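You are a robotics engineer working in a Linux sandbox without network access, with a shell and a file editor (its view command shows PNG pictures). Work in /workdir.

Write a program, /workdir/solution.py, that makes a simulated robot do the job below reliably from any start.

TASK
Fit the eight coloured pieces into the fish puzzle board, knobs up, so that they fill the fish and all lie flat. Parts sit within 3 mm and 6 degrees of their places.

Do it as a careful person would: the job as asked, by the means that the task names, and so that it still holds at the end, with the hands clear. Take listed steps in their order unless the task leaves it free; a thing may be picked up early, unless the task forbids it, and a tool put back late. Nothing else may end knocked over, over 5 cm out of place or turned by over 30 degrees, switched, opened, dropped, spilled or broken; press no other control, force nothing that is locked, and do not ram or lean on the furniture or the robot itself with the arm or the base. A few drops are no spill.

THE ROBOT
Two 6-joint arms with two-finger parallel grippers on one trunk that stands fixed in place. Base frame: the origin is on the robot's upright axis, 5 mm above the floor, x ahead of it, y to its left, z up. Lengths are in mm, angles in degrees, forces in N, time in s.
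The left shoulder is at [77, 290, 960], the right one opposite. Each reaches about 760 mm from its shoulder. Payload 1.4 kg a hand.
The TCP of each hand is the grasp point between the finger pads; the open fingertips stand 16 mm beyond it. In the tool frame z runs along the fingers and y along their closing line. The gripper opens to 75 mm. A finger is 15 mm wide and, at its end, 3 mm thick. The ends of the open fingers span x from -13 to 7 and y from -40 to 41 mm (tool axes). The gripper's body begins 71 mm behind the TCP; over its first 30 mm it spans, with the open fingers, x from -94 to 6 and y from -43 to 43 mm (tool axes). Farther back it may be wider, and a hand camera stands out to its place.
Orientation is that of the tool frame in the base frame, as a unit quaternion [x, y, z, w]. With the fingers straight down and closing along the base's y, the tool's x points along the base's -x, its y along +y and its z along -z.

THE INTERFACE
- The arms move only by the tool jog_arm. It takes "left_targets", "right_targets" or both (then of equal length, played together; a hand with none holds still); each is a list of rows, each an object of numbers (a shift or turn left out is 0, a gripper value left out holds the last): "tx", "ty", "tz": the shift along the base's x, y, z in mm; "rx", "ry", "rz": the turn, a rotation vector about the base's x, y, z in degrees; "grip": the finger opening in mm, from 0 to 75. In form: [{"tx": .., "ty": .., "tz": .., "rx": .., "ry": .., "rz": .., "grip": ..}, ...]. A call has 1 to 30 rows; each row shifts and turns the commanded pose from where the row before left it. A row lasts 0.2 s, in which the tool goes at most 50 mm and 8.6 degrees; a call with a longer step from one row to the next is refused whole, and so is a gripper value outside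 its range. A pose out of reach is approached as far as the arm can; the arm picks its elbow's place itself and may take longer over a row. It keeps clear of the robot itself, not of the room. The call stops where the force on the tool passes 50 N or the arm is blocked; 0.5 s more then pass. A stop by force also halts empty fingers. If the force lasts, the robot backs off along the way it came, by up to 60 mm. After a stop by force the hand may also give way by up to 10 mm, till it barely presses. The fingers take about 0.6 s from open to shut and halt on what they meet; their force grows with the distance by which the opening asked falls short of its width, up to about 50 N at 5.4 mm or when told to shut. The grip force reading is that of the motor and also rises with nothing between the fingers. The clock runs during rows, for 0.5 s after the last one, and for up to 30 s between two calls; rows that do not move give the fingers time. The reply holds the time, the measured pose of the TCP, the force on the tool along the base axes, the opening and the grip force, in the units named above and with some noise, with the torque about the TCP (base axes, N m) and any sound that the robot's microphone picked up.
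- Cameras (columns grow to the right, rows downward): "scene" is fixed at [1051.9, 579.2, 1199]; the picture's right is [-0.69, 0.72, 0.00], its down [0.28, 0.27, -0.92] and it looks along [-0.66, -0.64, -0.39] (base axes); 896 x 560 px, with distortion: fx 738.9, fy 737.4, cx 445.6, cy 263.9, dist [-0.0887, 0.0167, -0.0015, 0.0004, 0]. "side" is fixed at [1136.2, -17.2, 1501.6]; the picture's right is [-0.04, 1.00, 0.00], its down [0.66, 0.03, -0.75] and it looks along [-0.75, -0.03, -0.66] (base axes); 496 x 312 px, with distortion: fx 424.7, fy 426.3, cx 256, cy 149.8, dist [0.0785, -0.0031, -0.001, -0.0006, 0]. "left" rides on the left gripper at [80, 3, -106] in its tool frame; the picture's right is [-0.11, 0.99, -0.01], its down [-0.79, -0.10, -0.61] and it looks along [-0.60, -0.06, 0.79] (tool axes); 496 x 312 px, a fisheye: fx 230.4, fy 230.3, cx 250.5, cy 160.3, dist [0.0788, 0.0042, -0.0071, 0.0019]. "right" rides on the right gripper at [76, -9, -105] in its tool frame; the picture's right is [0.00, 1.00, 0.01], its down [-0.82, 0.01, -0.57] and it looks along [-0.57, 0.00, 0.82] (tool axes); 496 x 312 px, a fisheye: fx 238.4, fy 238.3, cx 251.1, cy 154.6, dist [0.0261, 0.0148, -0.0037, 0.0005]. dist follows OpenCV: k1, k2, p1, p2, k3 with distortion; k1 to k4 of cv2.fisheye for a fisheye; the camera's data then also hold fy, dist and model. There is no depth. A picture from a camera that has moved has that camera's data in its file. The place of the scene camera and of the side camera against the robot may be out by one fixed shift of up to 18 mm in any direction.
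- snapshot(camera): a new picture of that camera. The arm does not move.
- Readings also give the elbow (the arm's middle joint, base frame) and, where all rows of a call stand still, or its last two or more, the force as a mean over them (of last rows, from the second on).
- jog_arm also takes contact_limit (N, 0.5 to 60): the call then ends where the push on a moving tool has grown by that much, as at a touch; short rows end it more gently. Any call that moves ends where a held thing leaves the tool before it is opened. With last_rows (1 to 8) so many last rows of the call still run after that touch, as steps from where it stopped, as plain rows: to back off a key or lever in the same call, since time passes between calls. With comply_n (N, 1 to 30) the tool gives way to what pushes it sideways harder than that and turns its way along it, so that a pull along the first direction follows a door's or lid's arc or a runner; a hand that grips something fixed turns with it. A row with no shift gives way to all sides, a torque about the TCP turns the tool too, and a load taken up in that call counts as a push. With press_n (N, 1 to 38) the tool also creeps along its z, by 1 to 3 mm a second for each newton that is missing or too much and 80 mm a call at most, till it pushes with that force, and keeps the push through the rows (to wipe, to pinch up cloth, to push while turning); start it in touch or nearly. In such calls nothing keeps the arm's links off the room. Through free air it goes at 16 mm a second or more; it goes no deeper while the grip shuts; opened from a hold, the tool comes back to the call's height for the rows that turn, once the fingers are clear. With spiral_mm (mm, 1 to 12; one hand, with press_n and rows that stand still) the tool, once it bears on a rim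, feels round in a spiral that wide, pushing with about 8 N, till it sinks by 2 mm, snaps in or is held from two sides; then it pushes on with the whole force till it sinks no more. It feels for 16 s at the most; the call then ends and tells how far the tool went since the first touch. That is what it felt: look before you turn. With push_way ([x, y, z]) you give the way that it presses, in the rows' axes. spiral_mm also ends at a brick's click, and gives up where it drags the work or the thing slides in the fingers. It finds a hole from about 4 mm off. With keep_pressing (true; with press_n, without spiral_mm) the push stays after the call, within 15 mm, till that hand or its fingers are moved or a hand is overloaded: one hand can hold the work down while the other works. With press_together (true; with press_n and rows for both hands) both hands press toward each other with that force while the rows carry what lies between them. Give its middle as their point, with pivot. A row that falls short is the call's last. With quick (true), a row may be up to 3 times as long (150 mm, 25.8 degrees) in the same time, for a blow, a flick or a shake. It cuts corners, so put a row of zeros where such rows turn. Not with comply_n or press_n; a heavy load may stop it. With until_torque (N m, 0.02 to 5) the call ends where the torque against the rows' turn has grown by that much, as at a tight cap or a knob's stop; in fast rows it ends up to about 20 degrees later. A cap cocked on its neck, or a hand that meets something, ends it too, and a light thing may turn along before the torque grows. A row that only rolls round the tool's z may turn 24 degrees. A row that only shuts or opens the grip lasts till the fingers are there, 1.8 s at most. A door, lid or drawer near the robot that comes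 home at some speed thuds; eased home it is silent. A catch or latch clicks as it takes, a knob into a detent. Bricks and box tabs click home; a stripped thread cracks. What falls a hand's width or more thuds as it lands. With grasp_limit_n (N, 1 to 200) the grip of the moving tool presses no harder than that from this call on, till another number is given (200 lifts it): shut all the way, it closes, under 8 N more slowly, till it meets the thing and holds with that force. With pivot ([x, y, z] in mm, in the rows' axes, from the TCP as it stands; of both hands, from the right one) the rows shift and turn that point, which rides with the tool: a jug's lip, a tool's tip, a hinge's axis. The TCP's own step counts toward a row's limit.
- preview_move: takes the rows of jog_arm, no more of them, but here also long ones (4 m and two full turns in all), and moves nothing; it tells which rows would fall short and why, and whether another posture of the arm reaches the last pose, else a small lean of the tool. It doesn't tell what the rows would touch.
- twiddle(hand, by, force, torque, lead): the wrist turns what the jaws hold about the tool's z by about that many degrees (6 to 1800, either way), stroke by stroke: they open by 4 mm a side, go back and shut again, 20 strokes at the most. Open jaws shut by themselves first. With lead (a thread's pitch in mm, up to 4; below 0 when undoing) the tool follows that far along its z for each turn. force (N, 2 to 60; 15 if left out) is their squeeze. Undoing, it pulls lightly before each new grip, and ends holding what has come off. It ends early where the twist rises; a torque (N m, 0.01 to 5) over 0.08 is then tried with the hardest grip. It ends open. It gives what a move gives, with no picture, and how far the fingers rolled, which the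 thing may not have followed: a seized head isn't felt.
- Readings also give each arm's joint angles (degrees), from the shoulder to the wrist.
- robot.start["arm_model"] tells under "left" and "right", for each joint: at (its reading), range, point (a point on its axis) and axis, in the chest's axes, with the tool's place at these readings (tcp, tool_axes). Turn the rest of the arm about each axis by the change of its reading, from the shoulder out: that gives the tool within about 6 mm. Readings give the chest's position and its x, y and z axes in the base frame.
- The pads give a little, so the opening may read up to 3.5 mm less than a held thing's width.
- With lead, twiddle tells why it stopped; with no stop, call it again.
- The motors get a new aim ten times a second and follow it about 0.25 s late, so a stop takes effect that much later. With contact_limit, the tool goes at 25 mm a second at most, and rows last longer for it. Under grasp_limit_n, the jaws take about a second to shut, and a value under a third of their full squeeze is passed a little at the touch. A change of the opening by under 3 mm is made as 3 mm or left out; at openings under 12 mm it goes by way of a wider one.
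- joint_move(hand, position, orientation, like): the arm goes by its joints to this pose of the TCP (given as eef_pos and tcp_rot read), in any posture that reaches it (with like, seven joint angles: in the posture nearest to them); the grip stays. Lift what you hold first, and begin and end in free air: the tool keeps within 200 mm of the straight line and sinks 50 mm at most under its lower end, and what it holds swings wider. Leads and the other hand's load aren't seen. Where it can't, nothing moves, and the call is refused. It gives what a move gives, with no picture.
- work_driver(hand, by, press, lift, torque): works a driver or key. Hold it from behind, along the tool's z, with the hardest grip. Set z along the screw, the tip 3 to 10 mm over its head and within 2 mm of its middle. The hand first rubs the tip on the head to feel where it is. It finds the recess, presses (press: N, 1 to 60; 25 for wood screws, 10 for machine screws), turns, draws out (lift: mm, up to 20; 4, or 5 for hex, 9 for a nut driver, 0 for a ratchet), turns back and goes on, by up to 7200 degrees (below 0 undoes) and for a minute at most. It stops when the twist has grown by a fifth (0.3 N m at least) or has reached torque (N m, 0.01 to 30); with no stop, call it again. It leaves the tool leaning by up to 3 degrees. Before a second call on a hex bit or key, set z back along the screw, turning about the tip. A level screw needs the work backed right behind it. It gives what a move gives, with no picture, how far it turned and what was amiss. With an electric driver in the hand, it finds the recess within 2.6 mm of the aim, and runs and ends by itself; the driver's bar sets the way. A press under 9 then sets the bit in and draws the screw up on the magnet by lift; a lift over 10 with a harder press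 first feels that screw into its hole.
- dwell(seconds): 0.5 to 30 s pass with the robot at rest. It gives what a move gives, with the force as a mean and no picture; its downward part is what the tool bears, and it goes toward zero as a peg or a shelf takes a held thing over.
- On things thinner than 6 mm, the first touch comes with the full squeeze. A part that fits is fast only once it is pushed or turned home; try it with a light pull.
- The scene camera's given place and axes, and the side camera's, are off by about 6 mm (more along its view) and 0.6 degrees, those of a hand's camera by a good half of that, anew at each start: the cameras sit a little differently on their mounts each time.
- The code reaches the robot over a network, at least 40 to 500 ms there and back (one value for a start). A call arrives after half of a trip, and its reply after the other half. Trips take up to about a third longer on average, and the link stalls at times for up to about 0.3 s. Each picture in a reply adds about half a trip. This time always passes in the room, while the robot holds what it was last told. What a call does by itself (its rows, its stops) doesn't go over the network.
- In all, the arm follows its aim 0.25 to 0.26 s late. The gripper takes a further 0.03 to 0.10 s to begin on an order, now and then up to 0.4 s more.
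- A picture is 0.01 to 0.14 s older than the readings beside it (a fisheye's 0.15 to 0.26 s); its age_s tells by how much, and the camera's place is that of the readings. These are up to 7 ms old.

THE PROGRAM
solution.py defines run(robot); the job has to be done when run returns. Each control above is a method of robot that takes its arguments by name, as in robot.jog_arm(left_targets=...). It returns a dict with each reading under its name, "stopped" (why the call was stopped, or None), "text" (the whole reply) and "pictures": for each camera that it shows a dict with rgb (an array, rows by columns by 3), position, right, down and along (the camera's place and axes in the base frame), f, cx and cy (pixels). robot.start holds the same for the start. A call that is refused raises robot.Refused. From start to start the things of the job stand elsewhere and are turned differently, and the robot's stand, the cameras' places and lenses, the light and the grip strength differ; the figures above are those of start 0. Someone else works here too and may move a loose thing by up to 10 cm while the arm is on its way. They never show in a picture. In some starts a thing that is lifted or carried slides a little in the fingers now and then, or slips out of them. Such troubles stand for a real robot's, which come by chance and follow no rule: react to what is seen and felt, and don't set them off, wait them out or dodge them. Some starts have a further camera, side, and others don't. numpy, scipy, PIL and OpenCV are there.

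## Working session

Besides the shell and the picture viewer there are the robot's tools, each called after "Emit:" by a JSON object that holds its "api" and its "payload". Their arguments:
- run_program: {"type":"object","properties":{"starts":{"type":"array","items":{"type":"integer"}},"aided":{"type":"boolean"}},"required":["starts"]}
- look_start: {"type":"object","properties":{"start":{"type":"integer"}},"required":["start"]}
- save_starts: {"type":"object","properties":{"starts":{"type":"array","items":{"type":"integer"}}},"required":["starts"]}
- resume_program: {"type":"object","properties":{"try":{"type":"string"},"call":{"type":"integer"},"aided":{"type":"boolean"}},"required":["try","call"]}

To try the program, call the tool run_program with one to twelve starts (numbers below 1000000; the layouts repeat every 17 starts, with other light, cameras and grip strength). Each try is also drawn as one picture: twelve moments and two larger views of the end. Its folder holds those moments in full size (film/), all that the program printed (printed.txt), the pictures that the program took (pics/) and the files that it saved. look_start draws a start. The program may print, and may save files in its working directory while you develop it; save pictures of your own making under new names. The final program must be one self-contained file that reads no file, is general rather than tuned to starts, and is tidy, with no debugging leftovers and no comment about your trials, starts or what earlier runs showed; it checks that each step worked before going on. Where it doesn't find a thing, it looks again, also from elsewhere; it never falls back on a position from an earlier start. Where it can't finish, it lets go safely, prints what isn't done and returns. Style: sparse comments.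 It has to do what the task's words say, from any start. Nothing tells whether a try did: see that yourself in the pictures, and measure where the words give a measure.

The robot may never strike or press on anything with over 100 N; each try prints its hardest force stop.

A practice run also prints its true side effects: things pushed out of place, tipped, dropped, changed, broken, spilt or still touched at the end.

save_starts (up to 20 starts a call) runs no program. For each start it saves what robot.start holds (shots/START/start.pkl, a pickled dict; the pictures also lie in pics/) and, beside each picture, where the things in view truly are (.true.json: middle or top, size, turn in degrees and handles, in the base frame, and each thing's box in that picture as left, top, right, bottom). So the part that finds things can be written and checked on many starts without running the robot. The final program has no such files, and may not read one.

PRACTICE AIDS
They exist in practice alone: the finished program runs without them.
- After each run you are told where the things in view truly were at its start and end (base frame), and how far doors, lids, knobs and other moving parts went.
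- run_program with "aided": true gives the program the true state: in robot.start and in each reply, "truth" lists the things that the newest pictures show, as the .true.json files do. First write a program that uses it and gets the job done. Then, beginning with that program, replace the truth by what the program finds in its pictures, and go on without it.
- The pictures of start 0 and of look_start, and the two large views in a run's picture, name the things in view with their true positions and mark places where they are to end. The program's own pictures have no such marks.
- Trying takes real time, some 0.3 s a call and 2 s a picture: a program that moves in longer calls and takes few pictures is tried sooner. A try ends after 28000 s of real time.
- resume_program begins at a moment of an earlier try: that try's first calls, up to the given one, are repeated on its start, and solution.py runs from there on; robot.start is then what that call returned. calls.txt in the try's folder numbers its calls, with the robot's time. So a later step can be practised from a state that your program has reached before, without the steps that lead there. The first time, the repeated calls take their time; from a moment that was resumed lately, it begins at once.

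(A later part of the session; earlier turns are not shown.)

```bash
cd /workdir && cat src/p1.py
```

```text
BOARD = "board"
BOARD_TOP, FLOOR, THICKNESS, KNOB_TOP, KNOB_RADIUS = 21.47, 16.0, 10.58, 29.0, 6.45

# Hue, its tolerance, and the least and greatest saturation of a piece's top.
COLOURS = {
    "yellow": (45, 24, 0.3, 1), "teal": (175, 50, 0.1, 1), "white": (40, 180, 0, 0.42),
    "orange": (18, 28, 0.25, 1), "blue": (220, 55, 0.08, 1), "red": (0, 32, 0.22, 1),
    "green": (108, 50, 0.08, 1), "purple": (285, 60, 0.06, 1),
}

JOINTS = [0, 1, 3, 4, 5, 6]
FINGERTIP = np.array([6.3, 1.3, 15.2])
TABLE_GUESS = 750.0


class Trouble(Exception):
    """A step did not work out."""


def pose(turn=(0, 0, 0), at=(0, 0, 0)):
    """A rigid transform from a rotation vector and a shift."""
    T = np.eye(4)
    T[:3, :3] = cv2.Rodrigues(np.array(turn, float))[0]
    T[:3, 3] = at
    return T


def shift(x=0.0, y=0.0, z=0.0):
    return pose(at=(x, y, z))


def flat(x, y, z, yaw):
    return pose((0, 0, yaw), (x, y, z))


def tool_pose(at, yaw, lean):
    """Fingers down, leaning away from the hand's camera by lean; angles in degrees."""
    return flat(*at, np.radians(yaw)) @ pose((0, np.radians(180 - lean), 0))


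def twist(d):
    return pose(d[3:], d[:3])


def untwist(T):
    return np.r_[T[:3, 3], Rotation.from_matrix(T[:3, :3]).as_rotvec()]


def difference(A, B):
    """The shift and the turn, in the base's axes, that lead from pose B to pose A."""
    return np.r_[A[:3, 3] - B[:3, 3], Rotation.from_matrix(A[:3, :3] @ B[:3, :3].T).as_rotvec()]


def apply(T, points):
    return points @ np.swapaxes(T[..., :3, :3], -1, -2) + T[..., None, :3, 3]


def yaw_of(T):
    return np.arctan2(T[1, 0], T[0, 0])


def level(T, z=0.0):
    return flat(*T[:2, 3], z, yaw_of(T))


def tilt_of(T):
    return np.degrees(np.arccos(np.clip(T[2, 2], -1, 1)))


def length(v):
    return np.linalg.norm(v, axis=-1)


def lookup(grid, at):
    """The nearest cell of a picture or map; at is (column, row)."""
    cell = np.clip(np.rint(at).astype(int), 0, np.array(grid.shape[1::-1]) - 1)
    return grid[cell[..., 1], cell[..., 0]]


def disc(radius):
    return cv2.getStructuringElement(cv2.MORPH_ELLIPSE, (2 * radius + 1, 2 * radius + 1))


inv = np.linalg.inv


class Shape:
    """A part as a prism: samples of its upper and lower edges, and the distance from its outline.

    A piece's frame lies in its underside below the knob, the board's in the middle of its underside.
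    """

    CELL = 0.2

    def __init__(self, name, scale):
        def parse(text):
            return np.array([p.split(",") for p in text.split()], float) * scale / 10

        if name == BOARD:
            self.top, self.knob_top = BOARD_TOP * scale, None
            loops = [(parse(RIM), 0.0, 3.0), (parse(RECESS), FLOOR * scale, 1.5)]
        else:
            corners = parse(PIECES[name])
            self.top, self.knob_top = THICKNESS * scale, KNOB_TOP * scale
            self.home = shift(*corners[0], FLOOR * scale)
            loops = [(corners[1:] - corners[0], 0.0, 1.3)]
        self.knob_radius = KNOB_RADIUS * scale
        self.corners = loops[0][0]
        self.radius = length(self.corners).max()

        lower, along = [], []
        for corners, z, step in loops:
            for a, b in zip(corners, np.roll(corners, -1, 0)):
                count = max(1, int((length(b - a) - 1.6) / step) + 1)
                way = (b - a) / length(b - a)
                lower += [(*((a + b) / 2 + way * step * (i - (count - 1) / 2)), z) for i in range(count)]
                along += [(*way, 0.0)] * count
        self.lower = np.array(lower)
        self.upper = self.lower * [1, 1, 0] + [0, 0, self.top]
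        self.along = np.array(along)

        self.origin = self.corners.min(0) - 10
        solid = np.zeros(((self.corners.max(0) + 10 - self.origin) / self.CELL).astype(int)[::-1], np.uint8)
        cv2.fillPoly(solid, [np.rint((c - self.origin) / self.CELL).astype(np.int32) for c, _, _ in loops], 1)
        outside, inside = (cv2.distanceTransform(m, cv2.DIST_L2, 5) for m in (1 - solid, solid))
        self.field = (outside - inside + solid) * self.CELL
        grid = np.mgrid[-40:41:3, -40:41:3].reshape(2, -1).T
        grid = grid[(self.distance(grid) < -3) & (length(grid) > self.knob_radius + 3)]
        self.face = np.c_[grid, np.full(len(grid), self.top)]
        self.knob = np.mgrid[-2:3:2, -2:3:2, 21:28:3].reshape(3, -1).T * scale

    def distance(self, xy):
        return lookup(self.field, (xy - self.origin) / self.CELL)

    def smooth_distance(self, xy):
        return map_coordinates(self.field, ((xy - self.origin) / self.CELL).T[::-1], float, 1, "nearest")

    def hides(self, points, eye, margin):
        """Which points the part hides from the eye; all in its own frame."""
        slope = (eye - points)[:, :2] / np.maximum((eye - points)[:, 2:], 1)
        xy, z = points[:, :2], points[:, 2]
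        rise = np.linspace(np.maximum(-z, 0), self.top - z, 6)[..., None]
        hidden = (z < self.top - 0.7) & (self.distance(xy + slope * rise).min(0) < margin)
        if self.knob_top:
            nearest = -(xy * slope).sum(1) / ((slope**2).sum(1) + 1e-9)
            rise = np.clip(nearest, np.maximum(self.top - z, 0), self.knob_top - z)
            hidden |= (z < self.knob_top) & (length(xy + slope * rise[:, None]) < self.knob_radius + 2.5)
        return hidden


def edge_directions(image, noise):
    """Edges as vectors of their doubled direction, of length 1 where they stand out from the noise."""
    gx, gy = (cv2.Sobel(image, cv2.CV_32F, *d) / 8 for d in ((1, 0), (0, 1)))
    field = np.dstack([(gy * gy - gx * gx).sum(2), -2 * (gx * gy).sum(2)])
    return (field / (length(field)[..., None] + noise**2)).astype(np.float32)


def doubled(v):
    return np.c_[v[:, 0] ** 2 - v[:, 1] ** 2, 2 * v[:, 0] * v[:, 1]]


def warmth(colour):
    return (colour[0] - colour[2]) / (colour[0] + colour[2])


def camera_pose(picture):
    axes = np.array([picture[k] for k in ("right", "down", "along")]).T
    return pose(Rotation.from_matrix(axes).as_rotvec(), picture["position"])


class View:
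    """A picture with its camera."""

    def __init__(self, picture):
        self.rgb = np.asarray(picture["rgb"], np.uint8)
        self.image = cv2.GaussianBlur(self.rgb.astype(np.float32), (0, 0), 0.55)
        self.focal = np.array([picture["f"], picture.get("fy", picture["f"])])
        self.centre = np.array([picture["cx"], picture["cy"]])
        self.dist = np.array(picture.get("dist", np.zeros(5)), float)
        self.fisheye = picture.get("model") == "fisheye"
        self.pose = camera_pose(picture)
        self.blind = cv2.dilate(cv2.erode((self.image.max(2) < 10).astype(np.uint8), disc(5)), disc(9))
        cv2.rectangle(self.blind, (0, 0), (self.blind.shape[1] - 1, self.blind.shape[0] - 1), 1, 6)
        self.noise = 1.0 + 1.2 * np.median(length(np.diff(self.image, axis=0))[self.blind[1:] == 0])

    def project(self, points):
        """Pixels of points in the camera's frame."""
        x, y, z = np.moveaxis(points, -1, 0)
        k = self.dist
        if self.fisheye:
            r = np.hypot(x, y) + 1e-9
            angle = np.arctan2(r, z)
            gain = angle * np.polyval([*k[3::-1], 1], np.minimum(angle**2, 2)) / r
            u, v = x * gain, y * gain
        else:
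            x, y = x / np.maximum(z, 1), y / np.maximum(z, 1)
            r2 = np.minimum(x * x + y * y, 1)
            gain = 1 + r2 * (k[0] + r2 * (k[1] + r2 * k[4]))
            u = x * gain + 2 * k[2] * x * y + k[3] * (r2 + 2 * x * x)
            v = y * gain + 2 * k[3] * x * y + k[2] * (r2 + 2 * y * y)
        return np.stack([u, v], -1) * self.focal + self.centre

    def pixels(self, points):
        return self.project(apply(inv(self.pose), points))

    def sample(self, uv, method=cv2.INTER_LINEAR):
        return cv2.remap(self.image, uv.astype(np.float32), None, method, borderMode=cv2.BORDER_REPLICATE)

    def cover_gripper(self, mount, opening):
        tip = [(7, 0, 16), (7, 3, 16), (0, 0, 16), (0, 3, 16)]
        root = [(4, 0, -70), (-12, 32, -55), (-10, 32, -72), (-80, 0, -65), (-80, 32, -65)]
        finger = np.array(tip + root) + [0, opening / 2, 0]
        body = np.array([(x, y, z) for x in (-94, 6) for y in (-50, 50) for z in (-71, -140)])
        cover = np.zeros_like(self.blind)
        for corners in finger, finger * [1, -1, 1], body:
            filled = np.linspace(corners[:, None], corners[None], 5).reshape(-1, 3)
            uv = np.rint(self.project(apply(inv(mount), filled))).astype(np.int32)
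            cv2.fillConvexPoly(cover, cv2.convexHull(uv), 1)
        self.blind |= cv2.dilate(cover, disc(5))

    def colour_at(self, points):
        """The usual shares of red, green and blue at some points; None if too few of them show."""
        uv = self.pixels(points)
        colours = lookup(self.image, uv[lookup(self.blind, uv) == 0]) + 1
        return np.median(colours / colours.sum(1)[:, None], 0) if len(colours) > 0.2 * len(points) else None

    def has_colour(self, name, shape, place):
        shown = shape.face[~shape.hides(shape.face, (inv(place) @ self.pose)[:3, 3], 0)]
        face, knob = (self.colour_at(apply(place, points)) for points in (shown, shape.knob))
        if face is None:
            return False
        hue, saturation, _ = cv2.cvtColor(face[None, None], cv2.COLOR_RGB2HSV)[0, 0]
        usual, tolerance, low, high = COLOURS[name]
        if name == "white" and knob is not None and warmth(knob) < warmth(face) + 0.06:
            return False
        return abs((hue - usual + 180) % 360 - 180) <= tolerance and low <= saturation <= high

    def search(self, shape, guess, reach, turn, cell, count):
        """Likely poses of a part within reach (mm) and turn (degrees) of a guess, with their ratings."""
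        half, span = int(shape.radius / cell) + 2, int(reach / cell) + 1
        steps = np.arange(-half - span, half + span + 1) * cell
        plane = np.dstack([*np.meshgrid(steps, steps), np.full((len(steps),) * 2, shape.top)])
        uv = self.pixels(apply(guess, plane))
        edges = edge_directions(cv2.GaussianBlur(self.sample(uv), (0, 0), 0.6), self.noise)
        edges = cv2.GaussianBlur(edges * (lookup(self.blind, uv) == 0)[..., None], (0, 0), 0.8)
        found = []
        for yaw in np.radians(np.linspace(-turn, turn, 2 * int(np.radians(turn) * half / 2.5) + 3)):
            spin = flat(0, 0, 0, yaw)
            column, row = np.rint(apply(spin, shape.upper)[:, :2] / cell + half).astype(int).T
            template = np.zeros((2 * half + 1, 2 * half + 1, 2), np.float32)
            np.add.at(template, (row, column), doubled(apply(spin, shape.along)) / len(row))
            _, rating, _, at = cv2.minMaxLoc(cv2.matchTemplate(edges, template, cv2.TM_CCORR))
            found.append((rating, guess @ flat(*(np.array(at) - span) * cell, 0, yaw)))
        best = []
        for rating, place in sorted(found, key=lambda f: -f[0]):
            apart = all(length(apply(place - other, shape.upper)).max() > 4 * cell for _, other in best)
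            if apart and len(best) < count:
                best.append((rating, place))
        return best

    def visible_edges(self, shapes, places, name):
        """A part's edge samples that show, their directions and their weights; places are in the camera's frame."""
        shape, n = shapes[name], len(shapes[name].upper)
        own, along = np.r_[shape.upper, shape.lower], np.r_[shape.along, shape.along]
        points = apply(places[name], own)
        uv = self.project(points)
        way = self.project(apply(places[name], shape.upper + 0.1 * shape.along)) - uv[:n]
        side = ((uv[n:] - uv[:n]) * way[:, ::-1] * [-1, 1]).sum(1) / (length(way) + 1e-9)
        keep = np.r_[np.ones(n, bool), side > 3.2] & (lookup(self.blind, uv) == 0)
        keep = np.flatnonzero(keep & (points[:, 2] > 0.45 * length(points)))
        for other, place in places.items():
            back = inv(place)
            keep = keep[~shapes[other].hides(apply(back, points[keep]), back[:3, 3], -0.7 if other == name else 2)]
        return own[keep], along[keep], np.tile(np.where((side > 0.3) & (side < 3.2), 0.4, 1), 2)[keep]

    def nearest_edges(self, uv, way, reach):
        """How far the picture's edges lie beside the expected ones, in pixels, and how clear they are."""
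        normal = way[:, ::-1] * [-1, 1]
        steps = np.arange(-reach - 2, reach + 2.1, 0.5)
        across = uv[:, None] + normal[:, None] * steps[:, None]
        lines = [self.sample(across + i * way[:, None], cv2.INTER_CUBIC) for i in (-1, 0, 1)]
        profile = sum(lines) / 3
        slope = 2 * length(np.gradient(profile, axis=1))
        peak = (slope >= np.roll(slope, 1, 1)) & (slope > np.roll(slope, -1, 1)) & (np.abs(steps) <= reach)
        peak &= slope > length(lines[2] - lines[0])
        merit = peak * np.sqrt(slope) * np.exp(-0.8 * (steps / reach) ** 2)
        i, k = np.arange(len(uv)), np.clip(merit.argmax(1), 4, len(steps) - 5)
        before, at, after = slope[i, k - 1], slope[i, k], slope[i, k + 1]
        offset = steps[k] + np.clip(0.25 * (before - after) / np.minimum(before - 2 * at + after, -1e-6), -1, 1)
        # Blur moves an edge towards its darker side.
        a, b = profile[i, k - 4], profile[i, k + 4]
        contrast = ((a - b) ** 3 / (a + b + 20)).sum(1) / (((a - b) ** 2).sum(1) + 1)
        return offset - 0.2 * contrast, peak[i, k] * at / self.noise

    def fit(self, shapes, places, doubts, camera_doubt, reaches, held=None):
        """Fits the camera's pose and the parts' places to the picture's edges.

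        Doubts are standard deviations of twists, each in its own frame. A held part rides with the camera.
        Returns the camera's pose, the places, and the share of each part's expected edges that was found.
        """
        names = list(places)
        start = {name: inv(self.pose) @ places[name] for name in names}
        prior = 1 / np.concatenate([camera_doubt] + [doubts[name] for name in names]) ** 2
        state = np.zeros((len(names) + 1, 6))
        now, shares = dict(start), dict.fromkeys(names, 0.0)
        for number, reach in enumerate(reaches):
            if number % 2 == 0:
                edges = {name: self.visible_edges(shapes, now, name) for name in names}
            terms = []
            for slot, name in enumerate(names, 1):
                own, along, weight = edges[name]
                if len(own) < 30:
                    shares[name] = 0.0
                    continue
                points = apply(now[name], own)
                uv = self.project(points)
                flow = (self.project(points[:, None] + 0.01 * np.eye(3)) - uv[:, None]) * 100
                way = np.einsum("nij,ni->nj", flow, along @ now[name][:3, :3].T)
                density = weight * np.minimum(length(way), 1.5) / 1.5
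                way /= length(way)[:, None]
                offset, clarity = self.nearest_edges(uv, way, reach)
                pull = np.einsum("nij,nj->ni", flow, way[:, ::-1] * [-1, 1])
                own_pull = pull @ now[name][:3, :3]
                rows = np.c_[np.c_[pull, np.cross(points, pull)] * (name != held), own_pull, np.cross(own, own_pull)]
                terms.append((name, np.r_[0:6, 6 * slot : 6 * slot + 6], rows, offset, clarity, density))
            step = np.zeros(state.size)
            for spread in np.array([0.8, 0.5, 0.3, 0.2, 0.2]) * reach:
                normal, pulls = np.diag(prior), -prior * state.ravel()
                for name, columns, rows, offset, clarity, density in terms:
                    miss = offset - rows @ step[columns]
                    weighted = rows.T * 4 * density * np.minimum(clarity / 2, 1) ** 2 / (1 + (miss / spread) ** 2)
                    normal[np.ix_(columns, columns)] += weighted @ rows
                    pulls[columns] += weighted @ offset
                    shares[name] = np.average((np.abs(miss) < 0.8) & (clarity > 1), weights=density)
                step = np.linalg.solve(normal, pulls)
            state += step.reshape(-1, 6)
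            for name, own_twist in zip(names, state[1:]):
                now[name] = twist(state[0] * (name != held)) @ start[name] @ twist(own_twist)
        camera = self.pose @ inv(twist(state[0]))
        return camera, {name: camera @ now[name] for name in names}, shares


def doubt(across, up, tilt, turn):
    return np.array([across, across, up, *np.radians([tilt, tilt, turn])])


FIXED = doubt(0.001, 0.001, 0.001, 0.001)
SEATED = doubt(0.3, 0.001, 0.001, 0.4)
LYING = doubt(5, 0.02, 0.02, 10)
FREE = doubt(20, 20, 10, 20)
```

```bash
cd /workdir && cat src/p2.py
```

```text
class Arm:
    """One arm: its kinematics, its calibration and its moves. Poses are true ones, joint angles as read."""

    # Friction: how far a moving joint trails its aim, and the least one-row pulse that shifts a resting one.
    LAG = np.radians([0.3, 1.1, 0.7, 0.7, 0.6, 0.6])
    BREAKAWAY = np.radians([0.65, 2.1, 1.2, 0.85, 0.9, 1.0])
    PULSE_GAIN = np.array([1.3, 0.9, 1.2, 1.6, 1.7, 1.4])

    def __init__(self, robot, hand):
        self.robot, self.hand = robot, hand
        self.side = 1 if hand == "left" else -1
        start = robot.start
        model, chest, axes = start["arm_model"][hand], np.round(start["chest position"]), np.round(start["chest axes"])
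        self.rest = np.radians(model["at"])[JOINTS]
        self.limits = np.radians(model["range"])[JOINTS]
        self.pivots = (np.array(model["point"]) @ axes + chest)[JOINTS]
        self.axes = (np.array(model["axis"]) @ axes)[JOINTS]
        self.axes /= length(self.axes)[:, None]
        turn = Rotation.from_matrix((np.array(model["tool_axes"]) @ axes).T).as_rotvec()
        self.rest_tool = pose(turn, np.array(model["tcp"]) @ axes + chest)
        self.read(start)
        self.aim, self.command = self.q, self.forward(self.q)
        self.given_mount = inv(self.forward(self.q)) @ camera_pose(start["pictures"][hand])
        self.set_errors(np.zeros(14))
        self.breakaway = np.array([self.BREAKAWAY] * 2)
        self.elbow_trim = np.radians(-0.25)
        self.held = self.in_hand = None

    def set_errors(self, errors):
        """Joint offsets, the twist of the camera on its bracket, and the sag of shoulder and wrist."""
        self.errors = errors
        self.mount = self.given_mount @ twist(errors[6:12])
        self.drift = np.eye(4)

    def offsets(self, q):
        loads = np.sin(np.stack([q[..., 1], q[..., 1:4].sum(-1)], -1))
        return self.errors[:6] + (loads * self.errors[12:]) @ np.eye(6)[[1, 3]]

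    def chain(self, q):
        T, pivots, axes = np.eye(4), [], []
        for pivot, axis, angle in zip(self.pivots, self.axes, q - self.rest):
            pivots.append(T[:3, :3] @ pivot + T[:3, 3])
            axes.append(T[:3, :3] @ axis)
            T = T @ pose(axis * angle)
            T[:3, 3] = pivots[-1] - T[:3, :3] @ pivot
        return T @ self.rest_tool, np.array(pivots), np.array(axes)

    def forward(self, q):
        return self.chain(q)[0]

    def jacobian(self, q):
        T, pivots, axes = self.chain(q)
        return np.r_[np.cross(axes, T[:3, 3] - pivots).T, axes.T]

    def inverse(self, T):
        """Joint angles for one pose or many, and the slack: degrees to a joint's end or mm to full reach."""
        tool, pivots, _ = self.chain(np.zeros(6))
        base, wrist = pivots[0], np.array([pivots[5, 0], pivots[0, 1], pivots[5, 2]])
        upper, fore, link = ((b - a) @ [1j, 0, 1] for a, b in zip(pivots[1:4], [*pivots[2:4], wrist]))
        x, y, z = np.moveaxis(apply(T @ inv(tool), wrist[None])[..., 0, :] - base, -1, 0)
        swing = np.arctan2(y, x)
        c, s = np.cos(swing)[..., None], np.sin(swing)[..., None]
        ahead, across = c * T[..., 0, :3] + s * T[..., 1, :3], c * T[..., 1, :3] - s * T[..., 0, :3]
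        pitch = np.arctan2(ahead[..., 2], T[..., 2, 2]) % (2 * np.pi)
        # In the arm's plane a point is a complex number: up + 1j * ahead.
        span = z + 1j * np.hypot(x, y) - (pivots[1] - base) @ [1j, 0, 1] - link * np.exp(1j * pitch)
        cosine = (abs(span) ** 2 - abs(upper) ** 2 - abs(fore) ** 2) / (2 * abs(upper * fore))
        elbow = np.arccos(np.clip(cosine, -1, 1)) - np.angle(fore / upper)
        shoulder = np.angle(span / (upper + fore * np.exp(1j * elbow)))
        tip = np.pi / 2 + self.side * np.arcsin(np.clip(across[..., 2], -1, 1))
        roll = -self.side * np.arctan2(across[..., 0], across[..., 1])
        q = np.stack([-self.side * swing, shoulder, elbow, pitch - shoulder - elbow, tip, roll], -1)
        q = q - self.offsets(q)
        slack = np.minimum(q - self.limits[:, 0], self.limits[:, 1] - q).min(-1)
        return q, np.minimum(np.degrees(slack), abs(upper) + abs(fore) - abs(span))

    def tool(self, q=None):
        q = self.q if q is None else q
        return self.drift @ self.forward(q + self.offsets(q))

    def read(self, reply):
        q = np.radians(reply[self.hand + "_joint angles"])[JOINTS]
        J = self.jacobian(q)[:3]
        miss = np.array(reply[self.hand + "_eef_pos"]) - self.forward(q)[:3, 3]
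        self.q = q + J.T @ np.linalg.solve(J @ J.T + 2e4 * np.eye(3), miss)
        self.opening = reply[self.hand + "_grip_width"]

    def settle_aim(self):
        """Gives the arm an aim that is known, which it isn't at the start and after either arm has stopped."""
        self.aim = self.within_limits(self.q)
        self.command = self.forward(self.aim)
        with suppress(self.robot.Refused):
            self.read(self.robot.joint_move(
                hand=self.hand, position=self.command[:3, 3].tolist(),
                orientation=Rotation.from_matrix(self.command[:3, :3]).as_quat().tolist(),
                like=np.insert(np.degrees(self.aim), 2, 0).tolist()))

    def within_limits(self, q):
        return np.clip(q, *(self.limits + np.radians([3.2, -3.2])).T)

    def row_to(self, q):
        """The next row, in the steps that the robot resolves, so that no rounding adds up."""
        step = difference(self.forward(q), self.command)
        move, turn = step[:3].round(1), np.degrees(step[3:]).round(2)
        self.command[:3, 3] += move
        self.command[:3, :3] = pose(np.radians(turn))[:3, :3] @ self.command[:3, :3]
        self.aim = q
        return dict(zip(("tx", "ty", "tz", "rx", "ry", "rz"), np.r_[move, turn].tolist()))

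    def play(self, path, grip=None):
        """Runs through joint angles, one row each unless that is too long a step."""
        rows = []
        for q in self.within_limits(path):
            step = difference(self.forward(q), self.command)
            count = 1 + int(max(length(step[:3]) / 46, length(step[3:]) / np.radians(8.2)))
            rows += map(self.row_to, np.linspace(self.aim, q, count + 1)[1:])
        if grip is not None:
            rows[0]["grip"] = float(grip)
        for first in range(0, len(rows), 30):
            reply = self.robot.jog_arm(**{self.hand + "_targets": rows[first : first + 30]})
            self.read(reply)
            if reply["stopped"] or "out of reach" in reply["text"]:
                trace('STOP', reply['text'][-400:]) #DEV
                self.settle_aim()
                raise Trouble(f"the {self.hand} arm stopped: {reply['stopped'] or 'out of reach'}")

    def joints_for(self, T):
        q, slack = self.inverse(inv(self.drift) @ T)
        if slack < -3:
            raise Trouble(f"out of the {self.hand} arm's reach")
        return q

    def drawn_in(self, T):
        """A pose moved towards the shoulder as far as is needed to reach it."""
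        out = (T[:3, 3] - self.pivots[0]) * [1, 1, 0]
        poses = np.repeat(T[None], 100, 0)
        poses[:, :3, 3] -= np.outer(np.arange(0, 200, 2), out / length(out))
        return poses[(self.inverse(inv(self.drift) @ poses)[1] > 4).argmax()]

    def paced(self, points, stride):
        """Rows along a polyline of joint angles, eased at both ends; stride is the longest row in mm."""
        points = np.array([self.q, *points])
        steps = [self.jacobian((a + b) / 2) @ (b - a) for a, b in zip(points, points[1:])]
        effort = np.cumsum([0] + [max(length(s[:3]) / stride, length(s[3:]) / np.radians(6.5), 1e-6) for s in steps])
        eased = effort[-1] * (1 - np.cos(np.linspace(0, np.pi, int(1.6 * effort[-1]) + 3)[1:])) / 2
        return np.array([np.interp(eased, effort, joint) for joint in points.T]).T

    def route(self, target, height):
        """Poses that rise to a height, swing round the shoulder and come down on the target."""
        ends = []
        for T in self.tool(), target:
            x, y, z = T[:3, 3] - self.pivots[0] * [1, 1, 0]
            angles = Rotation.from_matrix((flat(0, 0, 0, -np.arctan2(y, x)) @ T @ pose((0, np.pi, 0)))[:3, :3])
            ends.append(np.array([np.arctan2(y, x), np.hypot(x, y), z, *angles.as_euler("ZYX")]))
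        raised = [np.r_[end[:2], max(end[2], height), end[3:]] for end in ends]
        legs = np.linspace(ends[0], raised[0], 5), np.linspace(*raised, 16), np.linspace(raised[1], ends[1], 5)
        poses = []
        for swing, out, z, *angles in np.concatenate([leg[1:] for leg in legs]):
            held_out = pose(Rotation.from_euler("ZYX", angles).as_rotvec(), (out, 0, z)) @ pose((0, np.pi, 0))
            poses.append(self.drawn_in(flat(*self.pivots[0, :2], 0, swing) @ held_out))
        return np.array(poses)

    def follow(self, poses, stride=40, grip=None):
        """Moves through poses, aiming ahead by what friction holds back."""
        path = self.paced([self.joints_for(T) for T in poses], stride)
        lead, rows = np.zeros(6), []
        for before, q in zip([self.q, *path], path):
            lead = np.clip(lead + 4 * (q - before), -self.LAG, self.LAG)
            rows.append(q + lead)
        self.play(rows, grip)

    def straight(self, target, stride=10):
        here = self.tool()
        steps = np.linspace(0, untwist(inv(here) @ target), 5)[1:]
        self.follow([self.drawn_in(here @ twist(step)) for step in steps], stride)

    def correction(self, error, point, joints):
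        """The turns of some joints that best remove a pose error at a point."""
        J = self.jacobian(self.q)
        J[:3] += np.cross(J[3:].T, point - self.tool()[:3, 3]).T
        weight = np.array([1, 1, 1 in joints, 20 * (0 in joints), 20 * (0 in joints), 50])
        wanted = np.zeros(6)
        wanted[joints] = np.linalg.lstsq(J[:, joints] * weight[:, None], error * weight, rcond=None)[0]
        wanted *= min(1, np.radians(1.5) / (np.abs(wanted).max() + 1e-9))
        return wanted * (np.abs(wanted) * length(J.T * weight) > 0.15)

    def nudge(self, wanted, free=True, boost=1.0, relief=0.0):
        """Turns joints a little by a short pulse, while friction keeps the others still. Learns from free moves.

        Relief (degrees) makes the shoulder pull upward meanwhile, so that the tool doesn't drag.
        """
        way, before = np.sign(wanted), self.q
        which = (way > 0).astype(int), np.arange(6)
        rest = before + [0, -np.radians(relief), self.elbow_trim, 0, 0, 0]
        self.play([rest, rest + way * self.breakaway[which] * boost + wanted * self.PULSE_GAIN, rest + wanted])
        keep(kind='nudge', hand=self.hand, q=before, wanted=wanted, got=self.q - before, A=self.breakaway[which] * boost, learn=free, trim=self.elbow_trim, relief=relief) #DEV
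        if free:
            short = np.clip(before + wanted - self.q, -0.006, 0.006)
            self.breakaway[which] += 0.4 * way * short * self.PULSE_GAIN
            self.breakaway = np.clip(self.breakaway, 0.5 * self.BREAKAWAY, 1.6 * self.BREAKAWAY)
            self.elbow_trim = np.clip(self.elbow_trim + 0.4 * short[2], -0.015, 0.01)

    def wiggle(self, wanted):
        """Bears down lightly while the wrist circles about where it is wanted."""
        centre = self.q + wanted + [0, np.radians(1.3), self.elbow_trim, 0, 0, 0]
        phases = np.arange(10) * 1.3
        circle = np.c_[np.zeros((10, 3)), np.cos(phases), 1.2 * np.sin(phases), 1.4 * np.sin(1.7 * phases)]
        sizes = np.radians(np.interp(np.arange(10), [0, 5, 9], [0.9, 1.7, 0.9]))
        self.play([self.q, *(centre + circle * sizes[:, None]), self.q + wanted])

    def grip(self, opening):
        self.play([self.aim], opening)

    def look(self):
        view = View(self.robot.snapshot(camera=self.hand)["pictures"][self.hand])
        view.arm, view.q, view.pose = self, self.q, self.tool() @ self.mount
        view.cover_gripper(self.mount, self.opening)
        return view
```

```bash
cd /workdir && cat src/p3.py
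```

```text
def fingertips(opening):
    return (FINGERTIP + [0, opening / 2, 0]) * [[1, -1, 1], [1, 1, 1]]


def find_fingertips(views):
    """The pixels of both fingertips: the fingers stay dark while the background changes. None if unclear."""
    arm, zoom = views[0].arm, 4
    light = np.max([view.image.mean(2) for view in views], 0)
    light = cv2.resize(light, None, fx=zoom, fy=zoom, interpolation=cv2.INTER_CUBIC)
    found = []
    for tip in fingertips(arm.opening):
        inner = tip + [-8, 6 * np.sign(tip[1]), -45]
        expected, inner = (views[0].project(apply(inv(arm.mount), np.array([tip, inner]))) + 0.5) * zoom - 0.5
        near = cv2.circle(np.zeros(light.shape, np.uint8), np.rint(expected).astype(int), 30 * zoom, 1, -1) > 0
        dark, bright = np.percentile(light[near], [2, 50])
        _, blobs, stats, _ = cv2.connectedComponentsWithStats((near & (light < (dark + bright) / 2)).astype(np.uint8))
        if len(stats) < 2 or bright < dark + 30:
            return None
        finger = np.argwhere(blobs == 1 + stats[1:, cv2.CC_STAT_AREA].argmax())[:, ::-1]
        out = finger @ (expected - inner) / length(expected - inner)
        found.append((finger[out > out.max() - 1.5 * zoom].mean(0) + 0.5) / zoom - 0.5)
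    return np.array(found)


class Table:
    """What is known of the work: the parts' size and places, and the room around them."""

    CELL = 8
    CORNER = np.array([120, -760])
    CELLS = np.dstack(np.meshgrid(np.arange(95), np.arange(190))) * CELL + CORNER

    def __init__(self):
        self.z = TABLE_GUESS
        self.places = {}
        self.seated, self.lost = [], set(PIECES)
        self.work_area = np.zeros(self.CELLS.shape[:2], np.uint8)
        self.heights = np.full(self.work_area.shape, 170.0)
        self.set_scale(1.0)

    def set_scale(self, scale):
        self.scale, self.depth = scale, (BOARD_TOP - FLOOR) * scale
        self.shapes = {name: Shape(name, scale) for name in (BOARD, *PIECES)}

    def home(self, name):
        return self.places[BOARD] @ self.shapes[name].home

    def group(self, name, place):
        """The places and doubts for fitting a loose piece, or the board with the pieces in it."""
        if name != BOARD:
            return {name: place}, {name: LYING if self.lies_flat(place) else doubt(5, 3, 4, 10)}
        places = {other: place @ inv(self.places[BOARD]) @ self.places[other] for other in self.seated}
        return {BOARD: place, **places}, {BOARD: FIXED, **dict.fromkeys(places, SEATED)}

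    def lies_flat(self, place):
        return abs(place[2, 3] - self.z) + tilt_of(place) < 1

    def sight_board(self, view):
        """The board's pose as one picture shows it, wherever it lies; None if it doesn't show."""
        shape, tries = self.shapes[BOARD], [(shift(450, 0, self.z), 420, 180, 5)]
        if BOARD in self.places:
            tries.insert(0, (self.places[BOARD], 70, 12, 3))
        for guess, reach, turn, cell in tries:
            for _, place in view.search(shape, guess, reach, turn, cell, 3):
                place = view.fit(self.shapes, {BOARD: place}, {BOARD: FREE}, FIXED, (12, 10, 8, 6, 4))[1][BOARD]
                camera, _, shares = view.fit(self.shapes, *self.group(BOARD, place), FREE, (6, 4, 3, 2, 2))
                if shares[BOARD] > 0.8:
                    return view.pose @ inv(camera) @ place
        return None

    def calibrate(self, arms, sightings, tips):
        """Solves for the arms' errors, the table's height and the parts' size. Returns each sighting's misfit."""
        board = self.places[BOARD]
        first = np.r_[board[:2, 3], TABLE_GUESS, yaw_of(board), 1.0, np.radians(([0] * 12 + [0.4, 0.8]) * 2)]
        arm_spread = np.r_[np.radians([1.5, 1, 1.5, 2.5, 2.5, 3]), doubt(3, 3, 0.4, 0.4), np.radians([0.3, 0.8])]
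        spread = np.r_[100, 100, 20, 1, 0.05, arm_spread, arm_spread]
        whitening = []
        for view, seen in sightings:
            J = view.arm.jacobian(view.q)
            J[:3] += np.cross(J[3:].T, board[:3, 3] - view.arm.tool(view.q)[:3, 3]).T
            blur = doubt(0.4, 0.4, 0.15, 0.1) * max(1, length(seen[:3, 3]) / 280) ** 2
            whitening.append(inv(np.linalg.cholesky(J @ J.T * np.radians(0.15) ** 2 + np.diag(blur**2))))

        def misfits(x):
            x = first + x * spread
            for arm, errors in zip(arms, x[5:].reshape(2, -1)):
                arm.set_errors(errors)
            grow = np.diag([x[4]] * 3 + [1])
            return np.array([
                white @ difference(view.arm.tool(view.q) @ view.arm.mount @ grow @ seen @ inv(grow), flat(*x[:4]))
                for white, (view, seen) in zip(whitening, sightings)])

        def residuals(x):
            parts = [x, misfits(x).ravel()]
            for view, uv in tips:
                expected = view.project(apply(inv(view.arm.mount), fingertips(view.arm.opening)))
                parts.append((expected - uv).ravel() / 0.5)
            return np.concatenate(parts)

        x = least_squares(residuals, np.zeros(len(first)), loss="soft_l1", f_scale=2, max_nfev=25, ftol=1e-4).x
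        solved = first + x * spread
        self.places[BOARD], self.z = flat(*solved[:4]), solved[2]
        self.set_scale(solved[4])
        return length(misfits(x))

    def find_piece(self, name, view, planes, reach, spread):
        """The best match for a piece that lies about in one of some planes, as (share of its edges, place)."""
        shape, best = self.shapes[name], (0.0, None)
        found = [match for plane in planes for match in view.search(shape, plane, reach, 180, 2, 12)]
        found = [match for match in found if match[0] > 0.2 and view.has_colour(name, shape, match[1])]
        for _, place in sorted(found, key=lambda match: -match[0])[:12]:
            _, places, shares = view.fit(self.shapes, {name: place}, {name: spread}, FIXED, (5, 4, 3, 2, 2))
            if shares[name] > best[0] and self.has_room(places[name]):
                best = shares[name], places[name]
        return best

    def find_lying(self, name, view):
        below = view.pose[:2, 3] + view.pose[:2, 2] * (view.pose[2, 3] - self.z) * 0.8
        share, place = self.find_piece(name, view, [shift(*below, self.z)], 220, doubt(5, 0.5, 0.3, 10))
        return share, None if place is None else level(place, self.z)

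    def find_perched(self, name, view, near):
        """Looks for a piece that lies on the board or leans on something."""
        tilts = [(0, 0, 0)] + [(t * np.cos(a), t * np.sin(a), 0) for t in (0.2, 0.42) for a in np.arange(8) * np.pi / 4]
        return self.find_piece(name, view, [pose(tilt, (*near, self.z + 18)) for tilt in tilts], 90, doubt(6, 8, 8, 10))

    def has_room(self, place):
        """Whether a piece can be there: on the table before the robot, and not within the board's body."""
        x, y, z = (inv(self.places[BOARD]) @ place)[:3, 3]
        beside = cv2.pointPolygonTest(self.shapes[BOARD].corners.astype(np.float32), (x, y), False) < 0
        return 150 < place[0, 3] < 780 and abs(place[1, 3]) < 700 and z > (-8 if beside else 8)

    def heights_over_floor(self, name, place):
        return apply(inv(self.home(name)) @ place, self.shapes[name].lower)[:, 2]

    def judge_seat(self, name, view):
        """Whether a piece lies flat in its place, or None if the picture doesn't tell."""
        shape, home, best = self.shapes[name], self.home(name), (0.0, None)
        if view.colour_at(apply(home, shape.face)) is None:
            return None
        if not view.has_colour(name, shape, home):
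            trace('seat', name, 'colour', view.colour_at(apply(home, shape.face)), view.colour_at(apply(home, shape.knob))) #DEV
            return False
        known = {other: self.places[other] for other in (BOARD, *self.seated)}
        doubts = {**dict.fromkeys(known, doubt(0.5, 0.001, 0.001, 0.7)), BOARD: FIXED, name: doubt(1.5, 1.5, 2, 2)}
        for guess, reaches in (home, (3, 2, 2, 2)), (shift(z=4) @ home, (5, 4, 3, 2, 2)):
            _, places, shares = view.fit(self.shapes, {**known, name: guess}, doubts, doubt(1, 1, 0.2, 0.2), reaches)
            if shares[name] > max(best[0] + 0.05, 0.6):
                best = shares[name], places[name]
        if best[1] is None:
            trace('seat', name, 'unclear') #DEV
            return None
        off, highest = inv(home) @ best[1], self.heights_over_floor(name, best[1]).max()
        trace('seat', name, best[0], untwist(off) * [1, 1, 1, 57.3, 57.3, 57.3], highest) #DEV
        excess = max(length(off[:2, 3]) / 3, abs(yaw_of(off)) / np.radians(6), highest / (0.5 * self.depth))
        return True if excess < 1 else False if excess > 1.4 else None

    def note_seat(self, name, verdict):
        if verdict and name not in self.seated:
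            off = np.eye(4) if name in self.lost else inv(self.home(name)) @ self.places[name]
            self.places[name] = self.home(name) @ level(off)
            self.seated.append(name)
        elif verdict is False and name in self.seated:
            self.seated.remove(name)
            self.lost.add(name)
        self.lost -= set(self.seated)

    def move_board(self, place):
        change = level(place, self.z) @ inv(self.places[BOARD])
        for name in BOARD, *self.seated:
            self.places[name] = change @ self.places[name]

    def footprint(self, name):
        outline = (apply(self.places[name], self.shapes[name].corners @ np.eye(2, 3))[:, :2] - self.CORNER) / self.CELL
        return cv2.fillPoly(np.zeros(self.work_area.shape, np.uint8), [np.rint(outline).astype(np.int32)], 1)

    def map_room(self, views):
        """Bounds the height of everything else: the air is free wherever the pale table shows through it."""
        levels = np.arange(0, 171, 10)
        free = np.zeros((len(levels), *self.work_area.shape), bool)
        for view in views:
            lit = view.image[(view.blind == 0) & (view.image.min(2) >= np.percentile(view.image.min(2), 80))]
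            balanced = view.image / np.median(lit, 0)
            pale = ((balanced.min(2) > 0.76 * balanced.max(2)) & (balanced.min(2) > 0.33)).astype(np.uint8)
            for name, place in self.places.items():
                shape = self.shapes[name]
                uv = view.pixels(apply(place, np.r_[shape.upper, shape.lower, [[0, 0, shape.knob_top or 0]]]))
                hull = cv2.convexHull(np.rint(uv).astype(np.int32))
                cv2.polylines(cv2.fillConvexPoly(pale, hull, 1), [hull], True, 1, 7)
            pale = cv2.morphologyEx(pale, cv2.MORPH_OPEN, disc(1))
            pale = cv2.morphologyEx(pale, cv2.MORPH_CLOSE, disc(4)) > view.blind
            for layer, level in zip(free, levels):
                layer |= lookup(pale, view.pixels(self.CELLS @ np.eye(2, 3) + [0, 0, self.z + level]))
        free[-1] = True
        heights = cv2.morphologyEx(levels[free.argmax(0)].astype(np.uint8), cv2.MORPH_OPEN, disc(2))
        covered = np.argwhere(sum(map(self.footprint, self.places)))[:, ::-1].astype(np.int32)
        heights[:, : covered[:, 0].min()] = 0
        cv2.fillConvexPoly(self.work_area, cv2.convexHull(covered), 1)
        self.heights = cv2.GaussianBlur(cv2.dilate(heights, disc(1)).astype(float), (0, 0), 0.8)

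    def overlap(self, points, skip):
        """How deep the deepest of some points may lie in anything but the part to skip."""
        heights = self.heights.copy()
        for name, place in self.places.items():
            shape, level = self.shapes[name], place[2, 3] - self.z
            if name != skip:
                heights = np.maximum(heights, self.footprint(name) * (level + shape.top))
                if shape.knob_top:
                    heights = np.maximum(heights, (length(self.CELLS - place[:2, 3]) < 12) * (level + shape.knob_top))
        below = lookup(heights, (points[..., :2] - self.CORNER) / self.CELL)
        return np.maximum(below + self.z - points[..., 2], 0).max(-1)

    def free_spots(self, name):
        """Places on the table where a piece can lie at any turn."""
        taken = (self.heights > 5) | (cv2.dilate(self.work_area, disc(5)) == 0)
        for other in self.places.keys() - {name}:
            taken |= self.footprint(other) > 0
        room = cv2.distanceTransform((~taken).astype(np.uint8), cv2.DIST_L2, 5) * self.CELL
        cells = self.CELLS[::3, ::3][room[::3, ::3] > self.shapes[name].radius + 14]
        return np.array([shift(*cell, self.z) for cell in cells]).reshape(-1, 4, 4)

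    def gaps(self, name, place, others):
        """The distances, seen from above, between the outline of a piece and other parts."""
        shape, gaps = self.shapes[name], []
        for other in others:
            relative = inv(self.places[other]) @ place
            relative = level(relative)
            gaps.append(self.shapes[other].smooth_distance(apply(relative, shape.lower)[:, :2]))
        return np.min(gaps, 0)

    def roomiest(self, name, others):
        """The pose near a piece's home that keeps it farthest from other parts."""
        home = self.home(name)

        def tightness(x):
            gaps = self.gaps(name, home @ flat(x[0], x[1], 0, x[2] / 40), others)
            return 0.15 * np.log(np.exp(-gaps / 0.15).sum()) + 0.1 * x @ x

        x = minimize(tightness, np.zeros(3), method="L-BFGS-B", options={"eps": 0.01, "maxiter": 12}).x
        return home @ flat(x[0], x[1], 0, x[2] / 40)
```

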